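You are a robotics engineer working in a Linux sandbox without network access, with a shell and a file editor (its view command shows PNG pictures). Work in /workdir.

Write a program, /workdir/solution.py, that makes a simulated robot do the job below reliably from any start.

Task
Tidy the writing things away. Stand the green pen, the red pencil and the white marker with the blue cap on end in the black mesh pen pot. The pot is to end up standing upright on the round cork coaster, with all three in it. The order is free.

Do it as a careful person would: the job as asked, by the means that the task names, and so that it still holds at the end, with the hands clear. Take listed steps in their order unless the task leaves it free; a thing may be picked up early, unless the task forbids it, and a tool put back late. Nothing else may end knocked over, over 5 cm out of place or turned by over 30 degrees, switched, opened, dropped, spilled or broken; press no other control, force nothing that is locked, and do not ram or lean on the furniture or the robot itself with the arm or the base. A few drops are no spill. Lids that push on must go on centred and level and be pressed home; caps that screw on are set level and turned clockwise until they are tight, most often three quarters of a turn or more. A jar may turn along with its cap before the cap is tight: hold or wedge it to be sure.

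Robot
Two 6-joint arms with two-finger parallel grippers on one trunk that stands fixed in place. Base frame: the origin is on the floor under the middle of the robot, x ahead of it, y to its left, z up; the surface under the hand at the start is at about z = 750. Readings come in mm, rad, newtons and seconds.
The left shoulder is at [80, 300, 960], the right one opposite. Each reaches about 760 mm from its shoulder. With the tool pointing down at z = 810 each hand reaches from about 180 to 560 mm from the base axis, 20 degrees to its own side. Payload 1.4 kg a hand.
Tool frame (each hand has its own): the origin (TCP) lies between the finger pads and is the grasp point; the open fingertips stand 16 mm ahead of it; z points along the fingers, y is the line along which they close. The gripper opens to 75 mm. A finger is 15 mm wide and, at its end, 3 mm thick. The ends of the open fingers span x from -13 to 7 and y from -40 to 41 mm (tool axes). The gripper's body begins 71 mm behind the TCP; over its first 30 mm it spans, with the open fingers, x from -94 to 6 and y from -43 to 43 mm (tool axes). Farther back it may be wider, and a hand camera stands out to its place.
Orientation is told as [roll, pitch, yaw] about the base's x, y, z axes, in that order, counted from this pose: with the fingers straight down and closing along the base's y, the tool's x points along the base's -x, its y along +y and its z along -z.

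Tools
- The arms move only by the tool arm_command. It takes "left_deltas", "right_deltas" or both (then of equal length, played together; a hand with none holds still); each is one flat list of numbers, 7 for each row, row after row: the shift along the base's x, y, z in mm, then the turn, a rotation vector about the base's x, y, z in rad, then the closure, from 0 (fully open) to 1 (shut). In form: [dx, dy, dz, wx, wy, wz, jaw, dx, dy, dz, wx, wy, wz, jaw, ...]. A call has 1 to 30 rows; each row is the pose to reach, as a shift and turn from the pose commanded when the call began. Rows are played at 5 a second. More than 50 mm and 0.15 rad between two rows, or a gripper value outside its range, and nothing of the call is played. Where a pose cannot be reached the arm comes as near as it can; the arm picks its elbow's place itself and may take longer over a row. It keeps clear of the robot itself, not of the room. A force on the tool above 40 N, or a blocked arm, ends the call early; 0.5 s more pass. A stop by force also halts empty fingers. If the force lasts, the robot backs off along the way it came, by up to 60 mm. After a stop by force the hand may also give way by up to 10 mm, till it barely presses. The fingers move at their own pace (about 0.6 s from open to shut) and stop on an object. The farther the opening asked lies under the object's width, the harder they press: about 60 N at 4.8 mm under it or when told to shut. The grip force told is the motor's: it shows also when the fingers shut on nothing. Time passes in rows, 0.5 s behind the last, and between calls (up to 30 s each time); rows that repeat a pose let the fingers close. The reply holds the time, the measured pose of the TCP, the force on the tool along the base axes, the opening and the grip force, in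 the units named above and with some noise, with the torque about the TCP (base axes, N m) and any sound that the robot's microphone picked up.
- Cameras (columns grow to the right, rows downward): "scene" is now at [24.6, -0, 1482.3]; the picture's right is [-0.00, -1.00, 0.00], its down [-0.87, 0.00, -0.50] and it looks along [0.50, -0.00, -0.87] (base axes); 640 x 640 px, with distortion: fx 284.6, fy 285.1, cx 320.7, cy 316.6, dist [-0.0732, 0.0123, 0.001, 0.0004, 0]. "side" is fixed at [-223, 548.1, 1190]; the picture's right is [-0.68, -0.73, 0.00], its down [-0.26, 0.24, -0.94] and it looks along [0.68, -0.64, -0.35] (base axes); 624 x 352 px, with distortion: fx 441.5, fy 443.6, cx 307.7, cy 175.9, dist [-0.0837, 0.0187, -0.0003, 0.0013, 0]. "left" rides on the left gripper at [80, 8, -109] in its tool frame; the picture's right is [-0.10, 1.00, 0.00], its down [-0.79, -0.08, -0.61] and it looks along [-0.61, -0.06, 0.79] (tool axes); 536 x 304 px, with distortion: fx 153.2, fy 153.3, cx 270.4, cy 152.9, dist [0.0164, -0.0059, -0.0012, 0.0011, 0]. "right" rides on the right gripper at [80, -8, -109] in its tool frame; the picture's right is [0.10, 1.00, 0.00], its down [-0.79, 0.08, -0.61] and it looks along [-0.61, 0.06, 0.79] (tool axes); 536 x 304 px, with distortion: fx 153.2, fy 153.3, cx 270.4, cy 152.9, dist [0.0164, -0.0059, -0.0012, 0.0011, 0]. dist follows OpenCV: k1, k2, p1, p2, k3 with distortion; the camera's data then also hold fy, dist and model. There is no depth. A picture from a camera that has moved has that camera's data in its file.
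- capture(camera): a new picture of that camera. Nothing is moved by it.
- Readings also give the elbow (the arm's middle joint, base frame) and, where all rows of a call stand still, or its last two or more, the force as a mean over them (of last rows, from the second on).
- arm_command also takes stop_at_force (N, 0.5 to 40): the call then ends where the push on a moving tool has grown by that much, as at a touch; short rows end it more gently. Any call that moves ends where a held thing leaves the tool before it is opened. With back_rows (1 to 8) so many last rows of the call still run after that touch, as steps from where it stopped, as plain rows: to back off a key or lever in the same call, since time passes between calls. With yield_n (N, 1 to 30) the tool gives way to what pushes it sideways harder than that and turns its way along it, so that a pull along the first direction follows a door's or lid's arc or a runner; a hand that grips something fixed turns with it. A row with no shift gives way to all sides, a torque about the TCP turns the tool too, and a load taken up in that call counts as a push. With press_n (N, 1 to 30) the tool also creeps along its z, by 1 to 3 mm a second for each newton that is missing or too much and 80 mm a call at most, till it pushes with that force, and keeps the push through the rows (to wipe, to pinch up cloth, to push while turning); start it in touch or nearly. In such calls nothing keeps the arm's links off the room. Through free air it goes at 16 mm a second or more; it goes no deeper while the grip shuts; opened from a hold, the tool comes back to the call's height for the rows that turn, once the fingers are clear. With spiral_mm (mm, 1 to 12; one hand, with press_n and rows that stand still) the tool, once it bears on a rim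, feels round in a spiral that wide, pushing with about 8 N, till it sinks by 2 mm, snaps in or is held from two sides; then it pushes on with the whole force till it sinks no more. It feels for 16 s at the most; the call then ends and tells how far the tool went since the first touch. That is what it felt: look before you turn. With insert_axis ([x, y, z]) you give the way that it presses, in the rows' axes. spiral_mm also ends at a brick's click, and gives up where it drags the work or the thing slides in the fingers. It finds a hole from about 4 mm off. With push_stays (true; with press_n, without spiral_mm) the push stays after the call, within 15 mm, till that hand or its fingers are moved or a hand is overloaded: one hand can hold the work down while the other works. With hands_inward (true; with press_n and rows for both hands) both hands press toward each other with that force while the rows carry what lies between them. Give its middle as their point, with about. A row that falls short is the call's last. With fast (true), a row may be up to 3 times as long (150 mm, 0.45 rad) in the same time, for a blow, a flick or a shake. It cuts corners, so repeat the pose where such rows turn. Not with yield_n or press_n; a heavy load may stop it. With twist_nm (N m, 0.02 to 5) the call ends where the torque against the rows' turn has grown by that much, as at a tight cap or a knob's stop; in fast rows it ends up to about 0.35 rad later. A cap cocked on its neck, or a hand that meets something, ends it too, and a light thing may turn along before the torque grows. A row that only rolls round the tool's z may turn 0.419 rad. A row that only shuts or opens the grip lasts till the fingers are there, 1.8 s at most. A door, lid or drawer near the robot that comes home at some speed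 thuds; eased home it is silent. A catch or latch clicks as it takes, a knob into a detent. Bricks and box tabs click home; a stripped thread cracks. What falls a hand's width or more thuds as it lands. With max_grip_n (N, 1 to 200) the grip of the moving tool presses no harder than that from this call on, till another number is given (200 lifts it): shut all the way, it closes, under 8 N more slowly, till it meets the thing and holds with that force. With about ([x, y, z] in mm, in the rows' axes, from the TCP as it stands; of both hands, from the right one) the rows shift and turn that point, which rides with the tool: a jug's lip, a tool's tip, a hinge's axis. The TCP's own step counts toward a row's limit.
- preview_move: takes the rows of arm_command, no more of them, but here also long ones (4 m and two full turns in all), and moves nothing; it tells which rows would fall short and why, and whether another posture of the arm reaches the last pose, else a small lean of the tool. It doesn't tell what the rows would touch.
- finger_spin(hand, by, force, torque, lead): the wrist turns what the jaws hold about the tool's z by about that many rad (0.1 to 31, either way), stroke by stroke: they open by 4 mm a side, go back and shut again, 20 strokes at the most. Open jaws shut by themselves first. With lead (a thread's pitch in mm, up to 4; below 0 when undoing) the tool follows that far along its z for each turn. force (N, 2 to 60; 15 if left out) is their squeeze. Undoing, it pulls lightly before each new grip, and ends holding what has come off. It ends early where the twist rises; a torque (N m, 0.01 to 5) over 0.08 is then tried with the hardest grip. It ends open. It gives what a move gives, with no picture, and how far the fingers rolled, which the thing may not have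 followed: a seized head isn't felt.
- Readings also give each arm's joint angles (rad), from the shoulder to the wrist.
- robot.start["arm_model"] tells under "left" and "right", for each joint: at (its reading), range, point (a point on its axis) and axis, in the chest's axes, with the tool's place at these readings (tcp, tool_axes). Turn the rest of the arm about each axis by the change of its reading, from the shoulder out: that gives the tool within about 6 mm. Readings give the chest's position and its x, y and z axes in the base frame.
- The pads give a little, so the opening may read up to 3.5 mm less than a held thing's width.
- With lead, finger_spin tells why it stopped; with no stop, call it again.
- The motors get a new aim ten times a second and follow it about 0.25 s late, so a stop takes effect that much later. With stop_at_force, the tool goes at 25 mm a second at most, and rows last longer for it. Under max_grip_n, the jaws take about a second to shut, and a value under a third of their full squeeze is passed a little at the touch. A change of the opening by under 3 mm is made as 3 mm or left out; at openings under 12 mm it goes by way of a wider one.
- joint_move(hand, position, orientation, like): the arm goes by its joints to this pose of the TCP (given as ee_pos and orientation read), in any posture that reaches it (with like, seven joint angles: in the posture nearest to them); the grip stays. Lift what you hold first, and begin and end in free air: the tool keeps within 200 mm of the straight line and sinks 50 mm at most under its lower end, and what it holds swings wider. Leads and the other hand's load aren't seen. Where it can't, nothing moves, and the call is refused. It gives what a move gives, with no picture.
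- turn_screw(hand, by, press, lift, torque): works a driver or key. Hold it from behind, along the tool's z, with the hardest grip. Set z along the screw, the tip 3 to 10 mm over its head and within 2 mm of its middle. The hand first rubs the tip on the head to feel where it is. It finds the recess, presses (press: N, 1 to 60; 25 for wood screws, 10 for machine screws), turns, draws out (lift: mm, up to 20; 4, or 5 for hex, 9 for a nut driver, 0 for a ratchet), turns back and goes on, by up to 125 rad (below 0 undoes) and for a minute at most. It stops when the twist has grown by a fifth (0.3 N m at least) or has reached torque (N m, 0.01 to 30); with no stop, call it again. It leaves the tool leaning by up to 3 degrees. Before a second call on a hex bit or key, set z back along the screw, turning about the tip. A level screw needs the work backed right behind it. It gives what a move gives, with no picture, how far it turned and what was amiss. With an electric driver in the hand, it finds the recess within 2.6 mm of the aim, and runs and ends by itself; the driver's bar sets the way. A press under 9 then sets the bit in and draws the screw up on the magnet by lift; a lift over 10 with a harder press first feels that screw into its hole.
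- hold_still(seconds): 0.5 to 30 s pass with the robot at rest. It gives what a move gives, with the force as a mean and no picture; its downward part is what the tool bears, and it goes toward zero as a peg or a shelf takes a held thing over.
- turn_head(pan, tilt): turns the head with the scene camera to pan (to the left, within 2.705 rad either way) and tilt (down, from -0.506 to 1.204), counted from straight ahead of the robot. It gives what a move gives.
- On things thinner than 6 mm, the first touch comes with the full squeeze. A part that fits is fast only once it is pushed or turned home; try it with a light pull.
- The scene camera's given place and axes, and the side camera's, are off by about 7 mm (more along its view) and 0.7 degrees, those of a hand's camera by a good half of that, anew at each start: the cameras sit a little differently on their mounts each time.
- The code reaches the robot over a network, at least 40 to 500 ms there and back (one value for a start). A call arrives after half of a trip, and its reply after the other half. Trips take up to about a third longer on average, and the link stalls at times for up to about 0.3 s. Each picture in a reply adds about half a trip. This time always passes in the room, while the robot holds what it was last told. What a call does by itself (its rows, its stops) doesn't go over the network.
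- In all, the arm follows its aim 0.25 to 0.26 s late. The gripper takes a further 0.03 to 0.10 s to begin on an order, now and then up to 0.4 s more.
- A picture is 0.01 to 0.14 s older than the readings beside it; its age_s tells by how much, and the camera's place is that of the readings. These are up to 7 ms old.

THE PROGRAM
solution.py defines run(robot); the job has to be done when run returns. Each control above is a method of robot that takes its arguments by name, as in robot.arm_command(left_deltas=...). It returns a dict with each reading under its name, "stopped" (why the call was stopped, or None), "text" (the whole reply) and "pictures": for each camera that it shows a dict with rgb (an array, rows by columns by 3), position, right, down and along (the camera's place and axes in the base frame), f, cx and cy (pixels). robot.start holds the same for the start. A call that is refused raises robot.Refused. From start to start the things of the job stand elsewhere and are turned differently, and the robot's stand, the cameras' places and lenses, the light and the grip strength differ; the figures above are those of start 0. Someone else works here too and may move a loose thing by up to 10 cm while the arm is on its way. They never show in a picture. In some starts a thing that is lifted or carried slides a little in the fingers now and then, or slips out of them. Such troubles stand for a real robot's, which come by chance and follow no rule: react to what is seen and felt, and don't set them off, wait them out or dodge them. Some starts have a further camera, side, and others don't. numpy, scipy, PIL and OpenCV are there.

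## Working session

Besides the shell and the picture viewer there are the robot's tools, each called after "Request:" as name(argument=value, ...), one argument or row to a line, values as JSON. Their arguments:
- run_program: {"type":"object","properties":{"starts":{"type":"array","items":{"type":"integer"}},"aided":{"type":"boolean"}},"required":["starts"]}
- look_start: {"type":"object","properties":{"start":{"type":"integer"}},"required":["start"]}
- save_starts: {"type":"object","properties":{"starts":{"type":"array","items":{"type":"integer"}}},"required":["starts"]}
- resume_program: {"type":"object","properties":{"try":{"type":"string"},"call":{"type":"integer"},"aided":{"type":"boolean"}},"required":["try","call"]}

Start 0 reads:
clock: 0.0
left_ee_pos: [399.0, 302.9, 886.0]
left_orientation: [0.005, -0.011, 0.0]
left_ft_force: [0.6, 0.1, -0.5]
left_torque: [0.02, 0.01, -0.01]
left_gripper_width: 75.0
left_finger_force: 0.2
left_joint angles: [-0.005, 0.464, 0.0, 1.625, 1.042, 1.576, -0.005]
left_elbow: [198.0, 301.1, 1196.1]
right_ee_pos: [396.3, -299.6, 884.5]
right_orientation: [-0.005, 0.002, 0.009]
right_ft_force: [0.7, 0.0, -0.3]
right_torque: [-0.01, 0.02, 0.02]
right_gripper_width: 75.0
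right_finger_force: 0.1
right_joint angles: [0.005, 0.466, 0.0, 1.63, 1.047, 1.576, -0.005]
right_elbow: [199.0, -298.8, 1196.1]
chest position: [0.1, -0.1, 959.7]
chest axes: [[1.0, 0.0, 0.0], [0.0, 1.0, 0.0], [0.0, 0.0, 1.0]]
head pan, tilt: [0.0, 1.049]
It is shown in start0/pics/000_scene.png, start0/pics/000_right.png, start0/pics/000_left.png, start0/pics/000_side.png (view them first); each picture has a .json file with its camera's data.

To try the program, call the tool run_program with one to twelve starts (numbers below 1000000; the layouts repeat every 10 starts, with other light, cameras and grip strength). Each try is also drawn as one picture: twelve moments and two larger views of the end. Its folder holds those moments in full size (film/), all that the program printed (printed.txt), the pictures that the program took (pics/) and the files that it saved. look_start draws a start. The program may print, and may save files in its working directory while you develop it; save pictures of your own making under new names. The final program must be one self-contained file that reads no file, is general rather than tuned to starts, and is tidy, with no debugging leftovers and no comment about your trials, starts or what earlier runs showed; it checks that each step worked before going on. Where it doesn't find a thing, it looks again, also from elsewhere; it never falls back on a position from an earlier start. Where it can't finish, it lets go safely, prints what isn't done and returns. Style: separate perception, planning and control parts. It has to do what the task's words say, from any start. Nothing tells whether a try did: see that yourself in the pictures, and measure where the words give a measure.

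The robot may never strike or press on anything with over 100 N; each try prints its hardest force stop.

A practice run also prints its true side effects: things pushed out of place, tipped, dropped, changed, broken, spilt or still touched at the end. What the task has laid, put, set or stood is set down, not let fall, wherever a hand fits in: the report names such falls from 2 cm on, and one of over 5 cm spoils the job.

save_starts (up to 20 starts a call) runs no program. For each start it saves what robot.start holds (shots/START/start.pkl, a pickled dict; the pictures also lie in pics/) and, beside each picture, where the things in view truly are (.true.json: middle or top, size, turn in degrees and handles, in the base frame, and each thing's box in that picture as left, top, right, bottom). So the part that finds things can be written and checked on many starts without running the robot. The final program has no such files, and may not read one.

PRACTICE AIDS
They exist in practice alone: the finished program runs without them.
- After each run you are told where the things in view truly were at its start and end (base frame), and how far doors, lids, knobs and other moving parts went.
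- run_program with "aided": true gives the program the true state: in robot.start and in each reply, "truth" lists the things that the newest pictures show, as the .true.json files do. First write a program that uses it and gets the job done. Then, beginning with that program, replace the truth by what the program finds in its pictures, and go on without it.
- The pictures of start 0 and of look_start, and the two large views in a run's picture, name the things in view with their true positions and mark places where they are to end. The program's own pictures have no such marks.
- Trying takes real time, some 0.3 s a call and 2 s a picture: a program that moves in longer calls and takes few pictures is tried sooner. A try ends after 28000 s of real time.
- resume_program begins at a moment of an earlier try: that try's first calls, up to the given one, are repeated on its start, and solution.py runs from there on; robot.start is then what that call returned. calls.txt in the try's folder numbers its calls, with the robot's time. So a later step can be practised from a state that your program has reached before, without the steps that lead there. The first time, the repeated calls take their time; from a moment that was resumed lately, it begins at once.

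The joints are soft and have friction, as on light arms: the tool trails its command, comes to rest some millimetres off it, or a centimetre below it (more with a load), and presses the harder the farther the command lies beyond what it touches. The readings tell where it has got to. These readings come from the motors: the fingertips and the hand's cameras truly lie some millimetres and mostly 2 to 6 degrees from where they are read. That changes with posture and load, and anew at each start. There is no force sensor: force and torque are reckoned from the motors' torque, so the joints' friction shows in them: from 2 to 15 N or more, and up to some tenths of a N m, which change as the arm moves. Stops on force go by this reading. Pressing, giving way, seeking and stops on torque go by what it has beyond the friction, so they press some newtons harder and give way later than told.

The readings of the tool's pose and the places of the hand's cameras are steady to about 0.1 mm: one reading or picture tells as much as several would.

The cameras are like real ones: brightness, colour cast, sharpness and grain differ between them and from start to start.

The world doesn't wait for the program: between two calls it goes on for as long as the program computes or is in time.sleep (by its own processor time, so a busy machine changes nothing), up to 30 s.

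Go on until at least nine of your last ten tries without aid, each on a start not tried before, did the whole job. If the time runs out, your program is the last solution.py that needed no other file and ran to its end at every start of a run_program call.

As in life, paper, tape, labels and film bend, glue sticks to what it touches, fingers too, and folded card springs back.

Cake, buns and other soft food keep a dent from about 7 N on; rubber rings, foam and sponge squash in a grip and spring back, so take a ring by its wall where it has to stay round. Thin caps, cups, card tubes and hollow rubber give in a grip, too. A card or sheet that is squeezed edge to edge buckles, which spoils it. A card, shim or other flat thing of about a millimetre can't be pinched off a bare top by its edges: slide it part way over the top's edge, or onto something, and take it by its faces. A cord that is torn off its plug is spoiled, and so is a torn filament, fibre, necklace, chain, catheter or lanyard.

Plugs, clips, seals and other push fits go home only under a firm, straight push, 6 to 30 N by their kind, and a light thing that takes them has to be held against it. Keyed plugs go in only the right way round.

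```bash
cd /workdir; ls -laR . | head -50; cat start0/pics/*.json; nproc; free -g; python3 -c "import numpy, scipy, cv2, PIL; print(numpy.__version__, scipy.__version__, cv2.__version__, PIL.__version__)"; python3 --version; pip list 2>/dev/null
```

```text
.:
total 16
drwxr-xr-x  4 agent agent 4096 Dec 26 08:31 .
drwxr-xr-x 22 root  root  4096 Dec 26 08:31 ..
drwxr-xr-x  2 agent agent 4096 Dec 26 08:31 pics
drwxr-xr-x  3 agent agent 4096 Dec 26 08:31 start0

./pics:
total 8
drwxr-xr-x 2 agent agent 4096 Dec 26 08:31 .
drwxr-xr-x 4 agent agent 4096 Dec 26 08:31 ..

./start0:
total 12
drwxr-xr-x 3 agent agent 4096 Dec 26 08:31 .
drwxr-xr-x 4 agent agent 4096 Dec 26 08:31 ..
drwxr-xr-x 2 agent agent 4096 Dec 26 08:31 pics

./start0/pics:
total 1580
drwxr-xr-x 2 agent agent   4096 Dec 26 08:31 .
drwxr-xr-x 3 agent agent   4096 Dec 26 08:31 ..
-rw-r--r-- 1 agent agent    275 Jan  1  1970 000_left.json
-rw-r--r-- 1 agent agent 254834 Jan  1  1970 000_left.png
-rw-r--r-- 1 agent agent    276 Jan  1  1970 000_right.json
-rw-r--r-- 1 agent agent 255210 Jan  1  1970 000_right.png
-rw-r--r-- 1 agent agent    269 Jan  1  1970 000_scene.json
-rw-r--r-- 1 agent agent 672164 Jan  1  1970 000_scene.png
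-rw-r--r-- 1 agent agent    276 Jan  1  1970 000_side.json
-rw-r--r-- 1 agent agent 400122 Jan  1  1970 000_side.png
{"position": [317.9, 310.8, 994.6], "right": [0.0955, 0.9954, 0.0059], "down": [0.7806, -0.0786, 0.6201], "along": [0.6178, -0.0546, -0.7845], "f": 153.2, "cx": 270.4, "cy": 152.9, "fy": 153.3, "dist": [0.0164, -0.0059, -0.0012, 0.0011, 0], "model": "radial", "age_s": 0.031}{"position": [317.9, -306.4, 993.8], "right": [-0.1085, 0.9941, -0.0063], "down": [0.7873, 0.0898, 0.6101], "along": [0.6069, 0.0612, -0.7923], "f": 153.2, "cx": 270.4, "cy": 152.9, "fy": 153.3, "dist": [0.0164, -0.0059, -0.0012, 0.0011, 0], "model": "radial", "age_s": 0.039}{"position": [24.6, -0.0, 1482.3], "right": [-0.0004, -1.0, 0.0], "down": [-0.8673, 0.0004, -0.4978], "along": [0.4978, -0.0002, -0.8673], "f": 284.6, "cx": 320.7, "cy": 316.6, "fy": 285.1, "dist": [-0.0732, 0.0123, 0.001, 0.0004, 0], "model": "radial", "age_s": 0.048}{"position": [-223.0, 548.1, 1190.0], "right": [-0.6819, -0.7315, 0.0], "down": [-0.2591, 0.2415, -0.9352], "along": [0.684, -0.6377, -0.3542], "f": 441.5, "cx": 307.7, "cy": 175.9, "fy": 443.6, "dist": [-0.0837, 0.0187, -0.0003, 0.0013, 0], "model": "radial", "age_s": 0.032}2
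               total        used        free      shared  buff/cache   available
Mem:               3           0           3           0           0           3
Swap:              0           0           0
2.3.5 1.16.1 4.12.0 12.3.0
Python 3.13.15
```

View /workdir/start0/pics/000_scene.png

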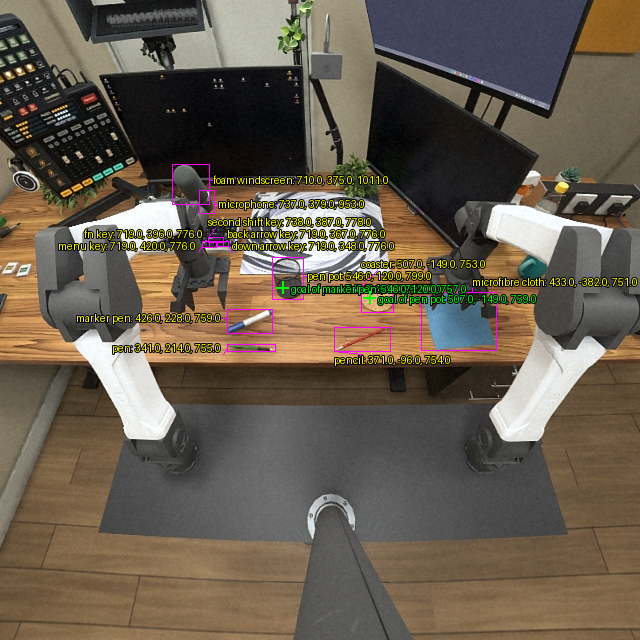

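View /workdir/start0/pics/000_right.png

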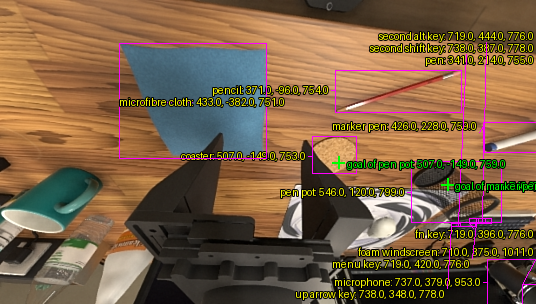

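View /workdir/start0/pics/000_left.png

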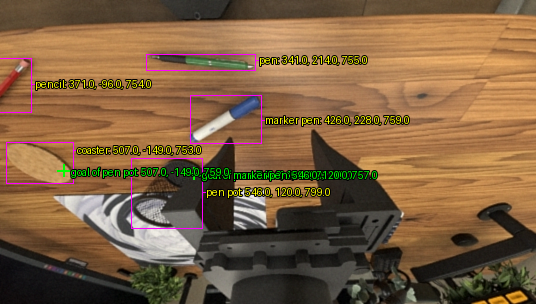

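View /workdir/start0/pics/000_side.png

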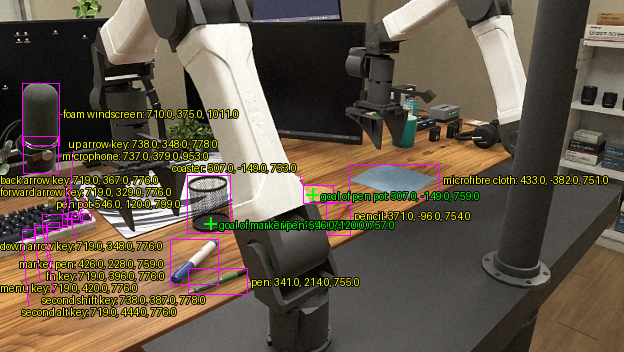

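Request:
save_starts(
  starts=[0,1,2,3,4,5,6,7,8,9,10,11,12,13,14,15,16,17,18,19],
)

```text
shots/0: start.pkl, pics/000_scene.true.json, pics/000_right.true.json, pics/000_left.true.json, pics/000_side.true.json
shots/1: start.pkl, pics/000_scene.true.json, pics/000_right.true.json, pics/000_left.true.json, pics/000_side.true.json
shots/2: start.pkl, pics/000_scene.true.json, pics/000_right.true.json, pics/000_left.true.json, pics/000_side.true.json
shots/3: start.pkl, pics/000_scene.true.json, pics/000_right.true.json, pics/000_left.true.json, pics/000_side.true.json
shots/4: start.pkl, pics/000_scene.true.json, pics/000_right.true.json, pics/000_left.true.json, pics/000_side.true.json
shots/5: start.pkl, pics/000_scene.true.json, pics/000_right.true.json, pics/000_left.true.json, pics/000_side.true.json
shots/6: start.pkl, pics/000_scene.true.json, pics/000_right.true.json, pics/000_left.true.json, pics/000_side.true.json
shots/7: start.pkl, pics/000_scene.true.json, pics/000_right.true.json, pics/000_left.true.json, pics/000_side.true.json
shots/8: start.pkl, pics/000_scene.true.json, pics/000_right.true.json, pics/000_left.true.json, pics/000_side.true.json
shots/9: start.pkl, pics/000_scene.true.json, pics/000_right.true.json, pics/000_left.true.json, pics/000_side.true.json
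shots/10: start.pkl, pics/000_scene.true.json, pics/000_right.true.json, pics/000_left.true.json, pics/000_side.true.json
shots/11: start.pkl, pics/000_scene.true.json, pics/000_right.true.json, pics/000_left.true.json, pics/000_side.true.json
shots/12: start.pkl, pics/000_scene.true.json, pics/000_right.true.json, pics/000_left.true.json, pics/000_side.true.json
shots/13: start.pkl, pics/000_scene.true.json, pics/000_right.true.json, pics/000_left.true.json, pics/000_side.true.json
shots/14: start.pkl, pics/000_scene.true.json, pics/000_right.true.json, pics/000_left.true.json, pics/000_side.true.json
shots/15: start.pkl, pics/000_scene.true.json, pics/000_right.true.json, pics/000_left.true.json, pics/000_side.true.json
shots/16: start.pkl, pics/000_scene.true.json, pics/000_right.true.json, pics/000_left.true.json, pics/000_side.true.json
shots/17: start.pkl, pics/000_scene.true.json, pics/000_right.true.json, pics/000_left.true.json, pics/000_side.true.json
shots/18: start.pkl, pics/000_scene.true.json, pics/000_right.true.json, pics/000_left.true.json, pics/000_side.true.json
shots/19: start.pkl, pics/000_scene.true.json, pics/000_right.true.json, pics/000_left.true.json, pics/000_side.true.json
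```

```bash
cd /workdir; ls shots/0 shots/0/pics; cat shots/0/pics/000_scene.true.json; echo; python3 -c "
import pickle
s=pickle.load(open('shots/0/start.pkl','rb'))
for k,v in s.items():
    if k=='pictures':
        for c,p in v.items(): print(c,{a:(b if a!='rgb' else b.shape) for a,b in p.items()})
    else: print(k,':',v)
"
```

```text
shots/0:
pics
start.pkl

shots/0/pics:
000_left.json
000_left.png
000_left.true.json
000_right.json
000_right.png
000_right.true.json
000_scene.json
000_scene.png
000_scene.true.json
000_side.json
000_side.png
000_side.true.json
{"time_s": 0.0, "things": [{"name": "pencil", "centre": [371.0, -96.0, 754.0], "size": [172.0, 8.0, 8.0], "yaw": -65.0, "tilt": 0, "foot_top_z": [750.0, 758.0], "box": [334, 327, 390, 351]}, {"name": "pen pot", "centre": [546.0, 120.0, 799.0], "size": [80.0, 80.0, 98.0], "yaw": 89.0, "tilt": 0, "foot_top_z": [750.0, 848.0], "box": [272, 257, 303, 299]}, {"name": "pen", "centre": [341.0, 214.0, 755.0], "size": [142.0, 12.0, 10.0], "yaw": -96.0, "tilt": 0, "foot_top_z": [750.0, 760.0], "box": [227, 344, 275, 351]}, {"name": "marker pen", "centre": [426.0, 228.0, 759.0], "size": [135.0, 20.0, 18.0], "yaw": 119.0, "tilt": 0, "foot_top_z": [750.0, 768.0], "box": [227, 309, 272, 333]}, {"name": "coaster", "centre": [507.0, -149.0, 753.0], "size": [100.0, 100.0, 6.0], "yaw": 166.0, "tilt": 0, "foot_top_z": [750.0, 756.0], "box": [361, 285, 393, 312]}, {"name": "microfibre cloth", "centre": [433.0, -382.0, 751.0], "corners": [[525.0, -463.0, 751.0], [512.0, -287.0, 751.0], [335.0, -298.0, 751.0], [348.0, -475.0, 751.0]], "top_z": 752.0, "own_corners": [[335.0, -298.0, 751.0], [348.0, -475.0, 751.0], [525.0, -463.0, 751.0], [512.0, -287.0, 751.0]], "lies_open": 1.0, "box": [421, 292, 496, 350]}, {"name": "forward arrow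 key", "centre": [719.0, 329.0, 776.0], "handles": [[719.0, 329.0, 781.0]], "moves": "slides", "axis": [0.08, 0.0, -1.0], "now": -0.0, "shut_open": [0.0, 3.0]}, {"name": "down arrow key", "centre": [719.0, 348.0, 776.0], "handles": [[718.0, 348.0, 781.0]], "moves": "slides", "axis": [0.08, 0.0, -1.0], "now": -0.0, "shut_open": [0.0, 3.0], "box": [223, 241, 228, 246]}, {"name": "foam windscreen", "centre": [710.0, 375.0, 1011.0], "size": [61.0, 58.0, 110.0], "yaw": -88.0, "tilt": 25, "foot_top_z": [947.0, 1075.0], "box": [172, 164, 209, 204]}, {"name": "back arrow key", "centre": [719.0, 367.0, 776.0], "handles": [[718.0, 367.0, 781.0]], "moves": "slides", "axis": [0.08, 0.0, -1.0], "now": -0.0, "shut_open": [0.0, 3.0], "box": [217, 241, 223, 246]}, {"name": "fn key", "centre": [719.0, 396.0, 776.0], "handles": [[718.0, 396.0, 781.0]], "moves": "slides", "axis": [0.08, 0.0, -1.0], "now": -0.0, "shut_open": [0.0, 3.0], "box": [209, 241, 216, 247]}, {"name": "microphone", "centre": [737.0, 379.0, 953.0], "handles": [[757.0, 383.0, 910.0]], "moves": "turns", "axis": [-0.91, 0.0, -0.42], "pivot": [740.0, 380.0, 946.0], "now": -0.0, "shut_open": [0.0, -45.0], "box": [199, 190, 214, 213]}, {"name": "menu key", "centre": [719.0, 420.0, 776.0], "handles": [[718.0, 420.0, 781.0]], "moves": "slides", "axis": [0.08, 0.0, -1.0], "now": -0.0, "shut_open": [0.0, 3.0], "box": [202, 241, 209, 247]}, {"name": "up arrow key", "centre": [738.0, 348.0, 778.0], "handles": [[737.0, 348.0, 782.0]], "moves": "slides", "axis": [0.08, 0.0, -1.0], "now": -0.0, "shut_open": [0.0, 3.0]}, {"name": "second shift key", "centre": [738.0, 387.0, 778.0], "handles": [[737.0, 387.0, 782.0]], "moves": "slides", "axis": [0.08, 0.0, -1.0], "now": -0.0, "shut_open": [0.0, 3.0], "box": [208, 237, 223, 242]}, {"name":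 "second alt key", "centre": [719.0, 444.0, 776.0], "handles": [[718.0, 444.0, 781.0]], "moves": "slides", "axis": [0.08, 0.0, -1.0], "now": -0.0, "shut_open": [0.0, 3.0]}]}
stopped : None
text : clock: 0.0
left_ee_pos: [399.0, 302.9, 886.0]
left_orientation: [0.005, -0.011, 0.0]
left_ft_force: [0.6, 0.1, -0.5]
left_torque: [0.02, 0.01, -0.01]
left_gripper_width: 75.0
left_finger_force: 0.2
left_joint angles: [-0.005, 0.464, 0.0, 1.625, 1.042, 1.576, -0.005]
left_elbow: [198.0, 301.1, 1196.1]
right_ee_pos: [396.3, -299.6, 884.5]
right_orientation: [-0.005, 0.002, 0.009]
right_ft_force: [0.7, 0.0, -0.3]
right_torque: [-0.01, 0.02, 0.02]
right_gripper_width: 75.0
right_finger_force: 0.1
right_joint angles: [0.005, 0.466, 0.0, 1.63, 1.047, 1.576, -0.005]
right_elbow: [199.0, -298.8, 1196.1]
chest position: [0.1, -0.1, 959.7]
chest axes: [[1.0, 0.0, 0.0], [0.0, 1.0, 0.0], [0.0, 0.0, 1.0]]
head pan, tilt: [0.0, 1.049]
clock : 0.0
left_ee_pos : [399.0, 302.9, 886.0]
left_orientation : [0.005, -0.011, 0.0]
left_ft_force : [0.6, 0.1, -0.5]
left_torque : [0.02, 0.01, -0.01]
left_gripper_width : 75.0
left_finger_force : 0.2
left_joint angles : [-0.005, 0.464, 0.0, 1.625, 1.042, 1.576, -0.005]
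left_elbow : [198.0, 301.1, 1196.1]
right_ee_pos : [396.3, -299.6, 884.5]
right_orientation : [-0.005, 0.002, 0.009]
right_ft_force : [0.7, 0.0, -0.3]
right_torque : [-0.01, 0.02, 0.02]
right_gripper_width : 75.0
right_finger_force : 0.1
right_joint angles : [0.005, 0.466, 0.0, 1.63, 1.047, 1.576, -0.005]
right_elbow : [199.0, -298.8, 1196.1]
chest position : [0.1, -0.1, 959.7]
chest axes : [[1.0, 0.0, 0.0], [0.0, 1.0, 0.0], [0.0, 0.0, 1.0]]
head pan, tilt : [0.0, 1.049]
scene {'position': array([  24.6,   -0. , 1482.3]), 'right': array([-4.e-04, -1.e+00,  0.e+00]), 'down': array([-8.673e-01,  4.000e-04, -4.978e-01]), 'along': array([ 4.978e-01, -2.000e-04, -8.673e-01]), 'f': 284.6, 'cx': 320.7, 'cy': 316.6, 'fy': 285.1, 'dist': array([-0.0732,  0.0123,  0.001 ,  0.0004,  0.    ]), 'model': 'radial', 'age_s': 0.048, 'rgb': (640, 640, 3)}
right {'position': array([ 317.9, -306.4,  993.8]), 'right': array([-0.1085,  0.9941, -0.0063]), 'down': array([0.7873, 0.0898, 0.6101]), 'along': array([ 0.6069,  0.0612, -0.7923]), 'f': 153.2, 'cx': 270.4, 'cy': 152.9, 'fy': 153.3, 'dist': array([ 0.0164, -0.0059, -0.0012,  0.0011,  0.    ]), 'model': 'radial', 'age_s': 0.039, 'rgb': (304, 536, 3)}
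left {'position': array([317.9, 310.8, 994.6]), 'right': array([0.0955, 0.9954, 0.0059]), 'down': array([ 0.7806, -0.0786,  0.6201]), 'along': array([ 0.6178, -0.0546, -0.7845]), 'f': 153.2, 'cx': 270.4, 'cy': 152.9, 'fy': 153.3, 'dist': array([ 0.0164, -0.0059, -0.0012,  0.0011,  0.    ]), 'model': 'radial', 'age_s': 0.031, 'rgb': (304, 536, 3)}
side {'position': array([-223. ,  548.1, 1190. ]), 'right': array([-0.6819, -0.7315,  0.    ]), 'down': array([-0.2591,  0.2415, -0.9352]), 'along': array([ 0.684 , -0.6377, -0.3542]), 'f': 441.5, 'cx': 307.7, 'cy': 175.9, 'fy': 443.6, 'dist': array([-0.0837,  0.0187, -0.0003,  0.0013,  0.    ]), 'model': 'radial', 'age_s': 0.032, 'rgb': (352, 624, 3)}
arm_model : {'left': {'at': [-0.00471, 0.46391, 0.0, 1.62543, 1.04196, 1.57673, -0.00489], 'range': [[-2.58309, 3.01942], [-1.53589, 2.05949], [0.0, 0.0], [0.03491, 3.05433], [-1.53589, 1.53589], [0.03491, 3.10669], [-2.05949, 2.05949]], 'point': [[60.0, 300.0, -40.9], [80.0, 300.1, 0.0], [80.0, 300.1, 0.0], [198.1, 300.6, 236.1], [440.7, 301.8, 166.8], [480.9, 302.0, 93.2], [441.8, 302.0, 57.5]], 'axis': [[0.0, 0.0, -1.0], [-0.0048, 1.0, 0.0], [0.0, 0.0, 0.0], [-0.0048, 1.0, 0.0], [-0.0048, 1.0, 0.0], [0.9999, 0.0048, 0.0102], [-0.0101, -0.0059, 0.9999]], 'slides': [False, False, False, False, False, False, False], 'tcp': [399.1, 302.8, -74.0], 'tool_axes': [[-1.0, 0.0001, -0.0101], [0.0, 1.0, 0.0059], [0.0101, 0.0059, -0.9999]]}, 'right': {'at': [0.00454, 0.46688, 0.0, 1.62996, 1.04685, 1.57603, -0.00436], 'range': [[-2.58309, 3.01942], [-1.53589, 2.05949], [0.0, 0.0], [0.03491, 3.05433], [-1.53589, 1.53589], [0.03491, 3.10669], [-2.05949, 2.05949]], 'point': [[60.0, -300.0, -40.9], [80.0, -299.9, 0.0], [80.0, -299.9, 0.0], [198.8, -299.3, 235.8], [440.8, -298.2, 164.7], [480.2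, -298.1, 90.6], [440.6, -298.5, 55.4]], 'axis': [[0.0, 0.0, 1.0], [-0.0045, 1.0, 0.0], [0.0, 0.0, 0.0], [-0.0045, 1.0, 0.0], [-0.0045, 1.0, 0.0], [-1.0, -0.0045, 0.0021], [-0.002, -0.0053, -1.0]], 'slides': [False, False, False, False, False, False, False], 'tcp': [396.3, -299.5, -75.6], 'tool_axes': [[-1.0, -0.009, 0.0021], [-0.009, 0.9999, -0.0052], [-0.002, -0.0053, -1.0]]}}
```

```bash
cd /workdir; mkdir -p dev; cat > dev/list.py <<'E'
import json,pickle,glob
for s in range(20):
    th={}
    for f in glob.glob(f'shots/{s}/pics/*.true.json'):
        for t in json.load(open(f))['things']: th[t['name']]=t
    st=pickle.load(open(f'shots/{s}/start.pkl','rb'))
    print('---',s,list(st['pictures']),st['left_ee_pos'],st['right_ee_pos'],st['chest position'],st['head pan, tilt'], st['pictures']['scene']['position'])
    for n,t in th.items():
        if 'key' in n or 'microphone' in n or 'foam' in n: continue
        print('   ',n,t['centre'],t.get('size'),t.get('yaw'),t.get('foot_top_z'))
E
python3 dev/list.py
python3 -c "
from PIL import Image
W=Image.new('RGB',(1600,1280))
for s in range(10):
    im=Image.open(f'shots/{s}/pics/000_scene.png').crop((120,180,520,400)).resize((800,440),Image.LANCZOS)
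    if s%6==0: W=Image.new('RGB',(1600,1320))
    W.paste(im,((s%2)*800,((s%6)//2)*440))
    if s in(5,9): W.save(f'dev/m{s}.png')
"
```

```text
--- 0 ['scene', 'right', 'left', 'side'] [399.0, 302.9, 886.0] [396.3, -299.6, 884.5] [0.1, -0.1, 959.7] [0.0, 1.049] [  24.6   -0.  1482.3]
    pencil [371.0, -96.0, 754.0] [172.0, 8.0, 8.0] -65.0 [750.0, 758.0]
    pen pot [546.0, 120.0, 799.0] [80.0, 80.0, 98.0] 89.0 [750.0, 848.0]
    pen [341.0, 214.0, 755.0] [142.0, 12.0, 10.0] -96.0 [750.0, 760.0]
    marker pen [426.0, 228.0, 759.0] [135.0, 20.0, 18.0] 119.0 [750.0, 768.0]
    coaster [507.0, -149.0, 753.0] [100.0, 100.0, 6.0] 166.0 [750.0, 756.0]
    microfibre cloth [433.0, -382.0, 751.0] None None None
--- 1 ['scene', 'right', 'left', 'side'] [397.6, 299.2, 885.5] [399.6, -301.1, 884.9] [0.1, 0.0, 960.0] [0.082, 1.075] [  22.4    5.7 1480.5]
    pencil [354.0, -206.0, 754.0] [172.0, 8.0, 8.0] 10.0 [750.0, 758.0]
    pen pot [468.0, 88.0, 799.0] [80.0, 80.0, 98.0] 165.0 [750.0, 848.0]
    pen [349.0, 159.0, 755.0] [142.0, 12.0, 10.0] 177.0 [750.0, 760.0]
    marker pen [463.0, 297.0, 759.0] [135.0, 20.0, 18.0] -15.0 [750.0, 768.0]
    coaster [446.0, -99.0, 753.0] [100.0, 100.0, 6.0] -103.0 [750.0, 756.0]
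    microfibre cloth [383.0, -382.0, 751.0] None None None
    side monitor power button [583.0, -441.0, 817.0] None None None
--- 2 ['scene', 'right', 'left', 'side'] [397.2, 303.1, 885.3] [397.6, -299.5, 884.6] [-0.1, -0.0, 960.1] [0.19, 1.035] [  24.3   13.6 1483.3]
    pencil [453.0, -184.0, 754.0] [172.0, 8.0, 8.0] -37.0 [750.0, 758.0]
    pen pot [479.0, -2.0, 799.0] [80.0, 80.0, 98.0] -164.0 [750.0, 848.0]
    pen [479.0, 299.0, 755.0] [142.0, 12.0, 10.0] -90.0 [750.0, 760.0]
    marker pen [560.0, 225.0, 759.0] [135.0, 20.0, 18.0] 107.0 [750.0, 768.0]
    coaster [613.0, -177.0, 753.0] [100.0, 100.0, 6.0] 147.0 [750.0, 756.0]
    microfibre cloth [533.0, -432.0, 751.0] None None None
--- 3 ['scene', 'right', 'left', 'side'] [399.5, 302.3, 885.2] [397.8, -299.7, 884.3] [0.0, -0.1, 960.0] [0.019, 1.134] [1.8100e+01 1.2000e+00 1.4765e+03]
    pencil [572.0, -168.0, 754.0] [172.0, 8.0, 8.0] -80.0 [750.0, 758.0]
    pen pot [430.0, -10.0, 799.0] [80.0, 80.0, 98.0] -120.0 [750.0, 848.0]
    pen [359.0, 126.0, 755.0] [142.0, 12.0, 10.0] 103.0 [750.0, 760.0]
    marker pen [444.0, 219.0, 759.0] [135.0, 20.0, 18.0] -60.0 [750.0, 768.0]
    coaster [522.0, 95.0, 753.0] [100.0, 100.0, 6.0] 150.0 [750.0, 756.0]
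--- 4 ['scene', 'right', 'left', 'side'] [398.2, 300.2, 885.6] [398.1, -299.6, 884.9] [0.1, 0.2, 959.8] [-0.209, 1.005] [  26.1  -15.4 1485.5]
    pencil [445.0, -219.0, 754.0] [172.0, 8.0, 8.0] -100.0 [750.0, 758.0]
    pen pot [396.0, -29.0, 799.0] [80.0, 80.0, 98.0] 74.0 [750.0, 848.0]
    pen [525.0, 224.0, 755.0] [142.0, 12.0, 10.0] 11.0 [750.0, 760.0]
    marker pen [520.0, 56.0, 759.0] [135.0, 20.0, 18.0] 52.0 [750.0, 768.0]
    coaster [539.0, -157.0, 753.0] [100.0, 100.0, 6.0] 8.0 [750.0, 756.0]
    microfibre cloth [483.0, -432.0, 751.0] None None None
--- 5 ['scene', 'right', 'left', 'side'] [398.1, 298.8, 884.8] [397.3, -299.7, 884.4] [0.1, -0.1, 960.0] [-0.016, 1.042] [ 2.5100e+01 -1.1000e+00  1.4828e+03]
    pencil [314.0, -138.0, 754.0] [172.0, 8.0, 8.0] -45.0 [750.0, 758.0]
    pen pot [401.0, 81.0, 799.0] [80.0, 80.0, 98.0] -15.0 [750.0, 848.0]
    pen [304.0, 140.0, 755.0] [142.0, 12.0, 10.0] -99.0 [750.0, 760.0]
    marker pen [494.0, 133.0, 759.0] [135.0, 20.0, 18.0] -82.0 [750.0, 768.0]
    coaster [465.0, -193.0, 753.0] [100.0, 100.0, 6.0] -156.0 [750.0, 756.0]
    microfibre cloth [383.0, -432.0, 751.0] None None None
--- 6 ['scene', 'right', 'left', 'side'] [398.4, 299.8, 884.8] [397.9, -300.8, 884.6] [0.1, -0.0, 960.1] [-0.024, 1.061] [  23.7   -1.7 1481.5]
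    pencil [422.0, -128.0, 754.0] [172.0, 8.0, 8.0] 54.0 [750.0, 758.0]
    pen pot [421.0, 54.0, 799.0] [80.0, 80.0, 98.0] 165.0 [750.0, 848.0]
    pen [438.0, 150.0, 755.0] [142.0, 12.0, 10.0] -10.0 [750.0, 760.0]
    marker pen [572.0, 325.0, 759.0] [135.0, 20.0, 18.0] -20.0 [750.0, 768.0]
    coaster [575.0, -150.0, 753.0] [100.0, 100.0, 6.0] 39.0 [750.0, 756.0]
    microfibre cloth [483.0, -432.0, 751.0] None None None
--- 7 ['scene', 'right', 'left', 'side'] [397.9, 301.3, 885.6] [396.9, -299.6, 884.7] [-0.1, -0.1, 960.1] [0.038, 1.201] [  12.8    2.2 1472.6]
    pencil [344.0, -162.0, 754.0] [172.0, 8.0, 8.0] 105.0 [750.0, 758.0]
    pen pot [302.0, 82.0, 799.0] [80.0, 80.0, 98.0] -92.0 [750.0, 848.0]
    pen [306.0, 224.0, 755.0] [142.0, 12.0, 10.0] -108.0 [750.0, 760.0]
    marker pen [424.0, 330.0, 759.0] [135.0, 20.0, 18.0] 31.0 [750.0, 768.0]
    coaster [464.0, -116.0, 753.0] [100.0, 100.0, 6.0] -31.0 [750.0, 756.0]
    microfibre cloth [383.0, -382.0, 751.0] None None None
--- 8 ['scene', 'right', 'left', 'side'] [396.6, 297.5, 885.4] [398.0, -300.3, 884.5] [0.1, -0.1, 959.9] [0.316, 1.122] [  15.9   20.2 1477.4]
    pencil [350.0, -97.0, 754.0] [172.0, 8.0, 8.0] -44.0 [750.0, 758.0]
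    pen pot [321.0, 65.0, 799.0] [80.0, 80.0, 98.0] 18.0 [750.0, 848.0]
    pen [269.0, 218.0, 755.0] [142.0, 12.0, 10.0] 98.0 [750.0, 760.0]
    marker pen [420.0, 222.0, 759.0] [135.0, 20.0, 18.0] -51.0 [750.0, 768.0]
    coaster [474.0, 48.0, 753.0] [100.0, 100.0, 6.0] -102.0 [750.0, 756.0]
    microfibre cloth [383.0, -382.0, 751.0] None None None
--- 9 ['scene', 'right', 'left', 'side'] [397.9, 301.0, 885.5] [396.6, -300.4, 884.6] [-0.1, 0.1, 960.0] [-0.024, 1.08] [  22.2   -1.6 1480.2]
    pencil [417.0, -224.0, 754.0] [172.0, 8.0, 8.0] 170.0 [749.0, 758.0]
    pen pot [519.0, 48.0, 799.0] [80.0, 80.0, 98.0] 6.0 [750.0, 848.0]
    pen [389.0, 300.0, 755.0] [142.0, 12.0, 10.0] 69.0 [750.0, 760.0]
    marker pen [564.0, 284.0, 759.0] [135.0, 20.0, 18.0] 117.0 [750.0, 768.0]
    coaster [556.0, -93.0, 753.0] [100.0, 100.0, 6.0] 163.0 [750.0, 756.0]
    microfibre cloth [483.0, -432.0, 751.0] None None None
--- 10 ['scene', 'right', 'left', 'side'] [399.2, 299.0, 884.6] [396.8, -301.7, 884.4] [-0.1, 0.0, 959.9] [0.229, 1.051] [  22.6   16.  1482.2]
    pencil [371.0, -96.0, 754.0] [172.0, 8.0, 8.0] -65.0 [750.0, 758.0]
    pen pot [546.0, 120.0, 799.0] [80.0, 80.0, 98.0] 89.0 [750.0, 848.0]
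    pen [341.0, 214.0, 755.0] [142.0, 12.0, 10.0] -96.0 [750.0, 760.0]
    marker pen [426.0, 228.0, 759.0] [135.0, 20.0, 18.0] 119.0 [750.0, 768.0]
    coaster [507.0, -149.0, 753.0] [100.0, 100.0, 6.0] 166.0 [750.0, 756.0]
    microfibre cloth [433.0, -382.0, 751.0] None None None
--- 11 ['scene', 'right', 'left', 'side'] [397.5, 299.5, 884.8] [399.0, -301.4, 884.4] [0.1, 0.1, 960.1] [-0.002, 1.168] [ 1.5500e+01 -1.0000e-01  1.4745e+03]
    pencil [354.0, -206.0, 754.0] [172.0, 8.0, 8.0] 10.0 [750.0, 758.0]
    pen pot [468.0, 88.0, 799.0] [80.0, 80.0, 98.0] 165.0 [750.0, 848.0]
    pen [349.0, 159.0, 755.0] [142.0, 12.0, 10.0] 177.0 [750.0, 760.0]
    marker pen [463.0, 297.0, 759.0] [135.0, 20.0, 18.0] -15.0 [750.0, 768.0]
    coaster [446.0, -99.0, 753.0] [100.0, 100.0, 6.0] -103.0 [750.0, 756.0]
    microfibre cloth [383.0, -382.0, 751.0] None None None
--- 12 ['scene', 'right', 'left', 'side'] [397.2, 299.3, 885.7] [397.6, -297.4, 884.4] [-0.0, 0.0, 960.0] [0.038, 1.152] [  16.7    2.4 1475.6]
    pencil [453.0, -184.0, 754.0] [172.0, 8.0, 8.0] -37.0 [750.0, 758.0]
    pen pot [479.0, -2.0, 799.0] [80.0, 80.0, 98.0] -164.0 [750.0, 848.0]
    pen [479.0, 299.0, 755.0] [142.0, 12.0, 10.0] -90.0 [750.0, 760.0]
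    marker pen [560.0, 225.0, 759.0] [135.0, 20.0, 18.0] 107.0 [750.0, 768.0]
    coaster [613.0, -177.0, 753.0] [100.0, 100.0, 6.0] 147.0 [750.0, 756.0]
    microfibre cloth [533.0, -432.0, 751.0] None None None
--- 13 ['scene', 'right', 'left', 'side'] [399.6, 299.9, 885.6] [397.8, -299.8, 884.5] [-0.2, -0.0, 960.1] [0.147, 1.131] [  17.6    9.3 1476.8]
    pencil [572.0, -168.0, 754.0] [172.0, 8.0, 8.0] -80.0 [750.0, 758.0]
    pen pot [430.0, -10.0, 799.0] [80.0, 80.0, 98.0] -120.0 [750.0, 848.0]
    pen [359.0, 126.0, 755.0] [142.0, 12.0, 10.0] 103.0 [750.0, 760.0]
    marker pen [444.0, 219.0, 759.0] [135.0, 20.0, 18.0] -60.0 [750.0, 768.0]
    coaster [522.0, 95.0, 753.0] [100.0, 100.0, 6.0] 150.0 [750.0, 756.0]
--- 14 ['scene', 'right', 'left', 'side'] [398.2, 301.6, 885.9] [397.9, -299.5, 884.7] [-0.1, -0.0, 960.0] [0.033, 0.913] [  33.7    2.7 1492.6]
    pencil [445.0, -219.0, 754.0] [172.0, 8.0, 8.0] -100.0 [750.0, 758.0]
    pen pot [396.0, -29.0, 799.0] [80.0, 80.0, 98.0] 74.0 [750.0, 848.0]
    pen [525.0, 224.0, 755.0] [142.0, 12.0, 10.0] 11.0 [750.0, 760.0]
    marker pen [520.0, 56.0, 759.0] [135.0, 20.0, 18.0] 52.0 [750.0, 768.0]
    coaster [539.0, -157.0, 753.0] [100.0, 100.0, 6.0] 8.0 [750.0, 756.0]
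    microfibre cloth [483.0, -432.0, 751.0] None None None
--- 15 ['scene', 'right', 'left', 'side'] [398.3, 298.8, 884.8] [397.5, -299.5, 884.4] [-0.0, -0.0, 959.9] [0.236, 1.072] [  21.1   16.  1480.7]
    pencil [314.0, -138.0, 754.0] [172.0, 8.0, 8.0] -45.0 [750.0, 758.0]
    pen pot [401.0, 81.0, 799.0] [80.0, 80.0, 98.0] -15.0 [750.0, 848.0]
    pen [304.0, 140.0, 755.0] [142.0, 12.0, 10.0] -99.0 [750.0, 760.0]
    marker pen [494.0, 133.0, 759.0] [135.0, 20.0, 18.0] -82.0 [750.0, 768.0]
    coaster [465.0, -193.0, 753.0] [100.0, 100.0, 6.0] -156.0 [750.0, 756.0]
    microfibre cloth [383.0, -432.0, 751.0] None None None
--- 16 ['scene', 'right', 'left', 'side'] [398.4, 299.8, 885.3] [397.6, -303.0, 884.3] [-0.1, 0.0, 960.0] [0.286, 1.201] [  10.5   16.6 1472.6]
    pencil [422.0, -128.0, 754.0] [172.0, 8.0, 8.0] 54.0 [750.0, 758.0]
    pen pot [421.0, 54.0, 799.0] [80.0, 80.0, 98.0] 165.0 [750.0, 848.0]
    pen [438.0, 150.0, 755.0] [142.0, 12.0, 10.0] -10.0 [750.0, 760.0]
    marker pen [572.0, 325.0, 759.0] [135.0, 20.0, 18.0] -20.0 [750.0, 768.0]
    coaster [575.0, -150.0, 753.0] [100.0, 100.0, 6.0] 39.0 [750.0, 756.0]
    microfibre cloth [483.0, -432.0, 751.0] None None None
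--- 17 ['scene', 'right', 'left', 'side'] [397.9, 299.4, 885.0] [396.1, -300.1, 884.5] [0.0, 0.0, 960.0] [0.079, 1.052] [  24.2    5.5 1482.1]
    pencil [344.0, -162.0, 754.0] [172.0, 8.0, 8.0] 105.0 [750.0, 758.0]
    pen pot [302.0, 82.0, 799.0] [80.0, 80.0, 98.0] -92.0 [750.0, 848.0]
    pen [306.0, 224.0, 755.0] [142.0, 12.0, 10.0] -108.0 [750.0, 760.0]
    marker pen [424.0, 330.0, 759.0] [135.0, 20.0, 18.0] 31.0 [750.0, 768.0]
    coaster [464.0, -116.0, 753.0] [100.0, 100.0, 6.0] -31.0 [750.0, 756.0]
    microfibre cloth [383.0, -382.0, 751.0] None None None
--- 18 ['scene', 'right', 'left', 'side'] [396.4, 302.6, 886.1] [398.3, -300.6, 884.8] [-0.1, -0.0, 960.1] [0.134, 1.124] [  18.3    8.6 1477.3]
    pencil [350.0, -97.0, 754.0] [172.0, 8.0, 8.0] -44.0 [750.0, 758.0]
    pen pot [321.0, 65.0, 799.0] [80.0, 80.0, 98.0] 18.0 [750.0, 848.0]
    pen [269.0, 218.0, 755.0] [142.0, 12.0, 10.0] 98.0 [750.0, 760.0]
    marker pen [420.0, 222.0, 759.0] [135.0, 20.0, 18.0] -51.0 [750.0, 768.0]
    coaster [474.0, 48.0, 753.0] [100.0, 100.0, 6.0] -102.0 [750.0, 756.0]
    microfibre cloth [383.0, -382.0, 751.0] None None None
--- 19 ['scene', 'right', 'left', 'side'] [398.2, 301.1, 885.3] [396.4, -300.5, 884.6] [0.0, -0.0, 960.1] [0.241, 0.89] [  32.9   19.3 1494.5]
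    pencil [417.0, -224.0, 754.0] [172.0, 8.0, 8.0] 170.0 [749.0, 758.0]
    pen pot [519.0, 48.0, 799.0] [80.0, 80.0, 98.0] 6.0 [750.0, 848.0]
    pen [389.0, 300.0, 755.0] [142.0, 12.0, 10.0] 69.0 [750.0, 760.0]
    marker pen [564.0, 284.0, 759.0] [135.0, 20.0, 18.0] 117.0 [750.0, 768.0]
    coaster [556.0, -93.0, 753.0] [100.0, 100.0, 6.0] 163.0 [750.0, 756.0]
    microfibre cloth [483.0, -432.0, 751.0] None None None
```

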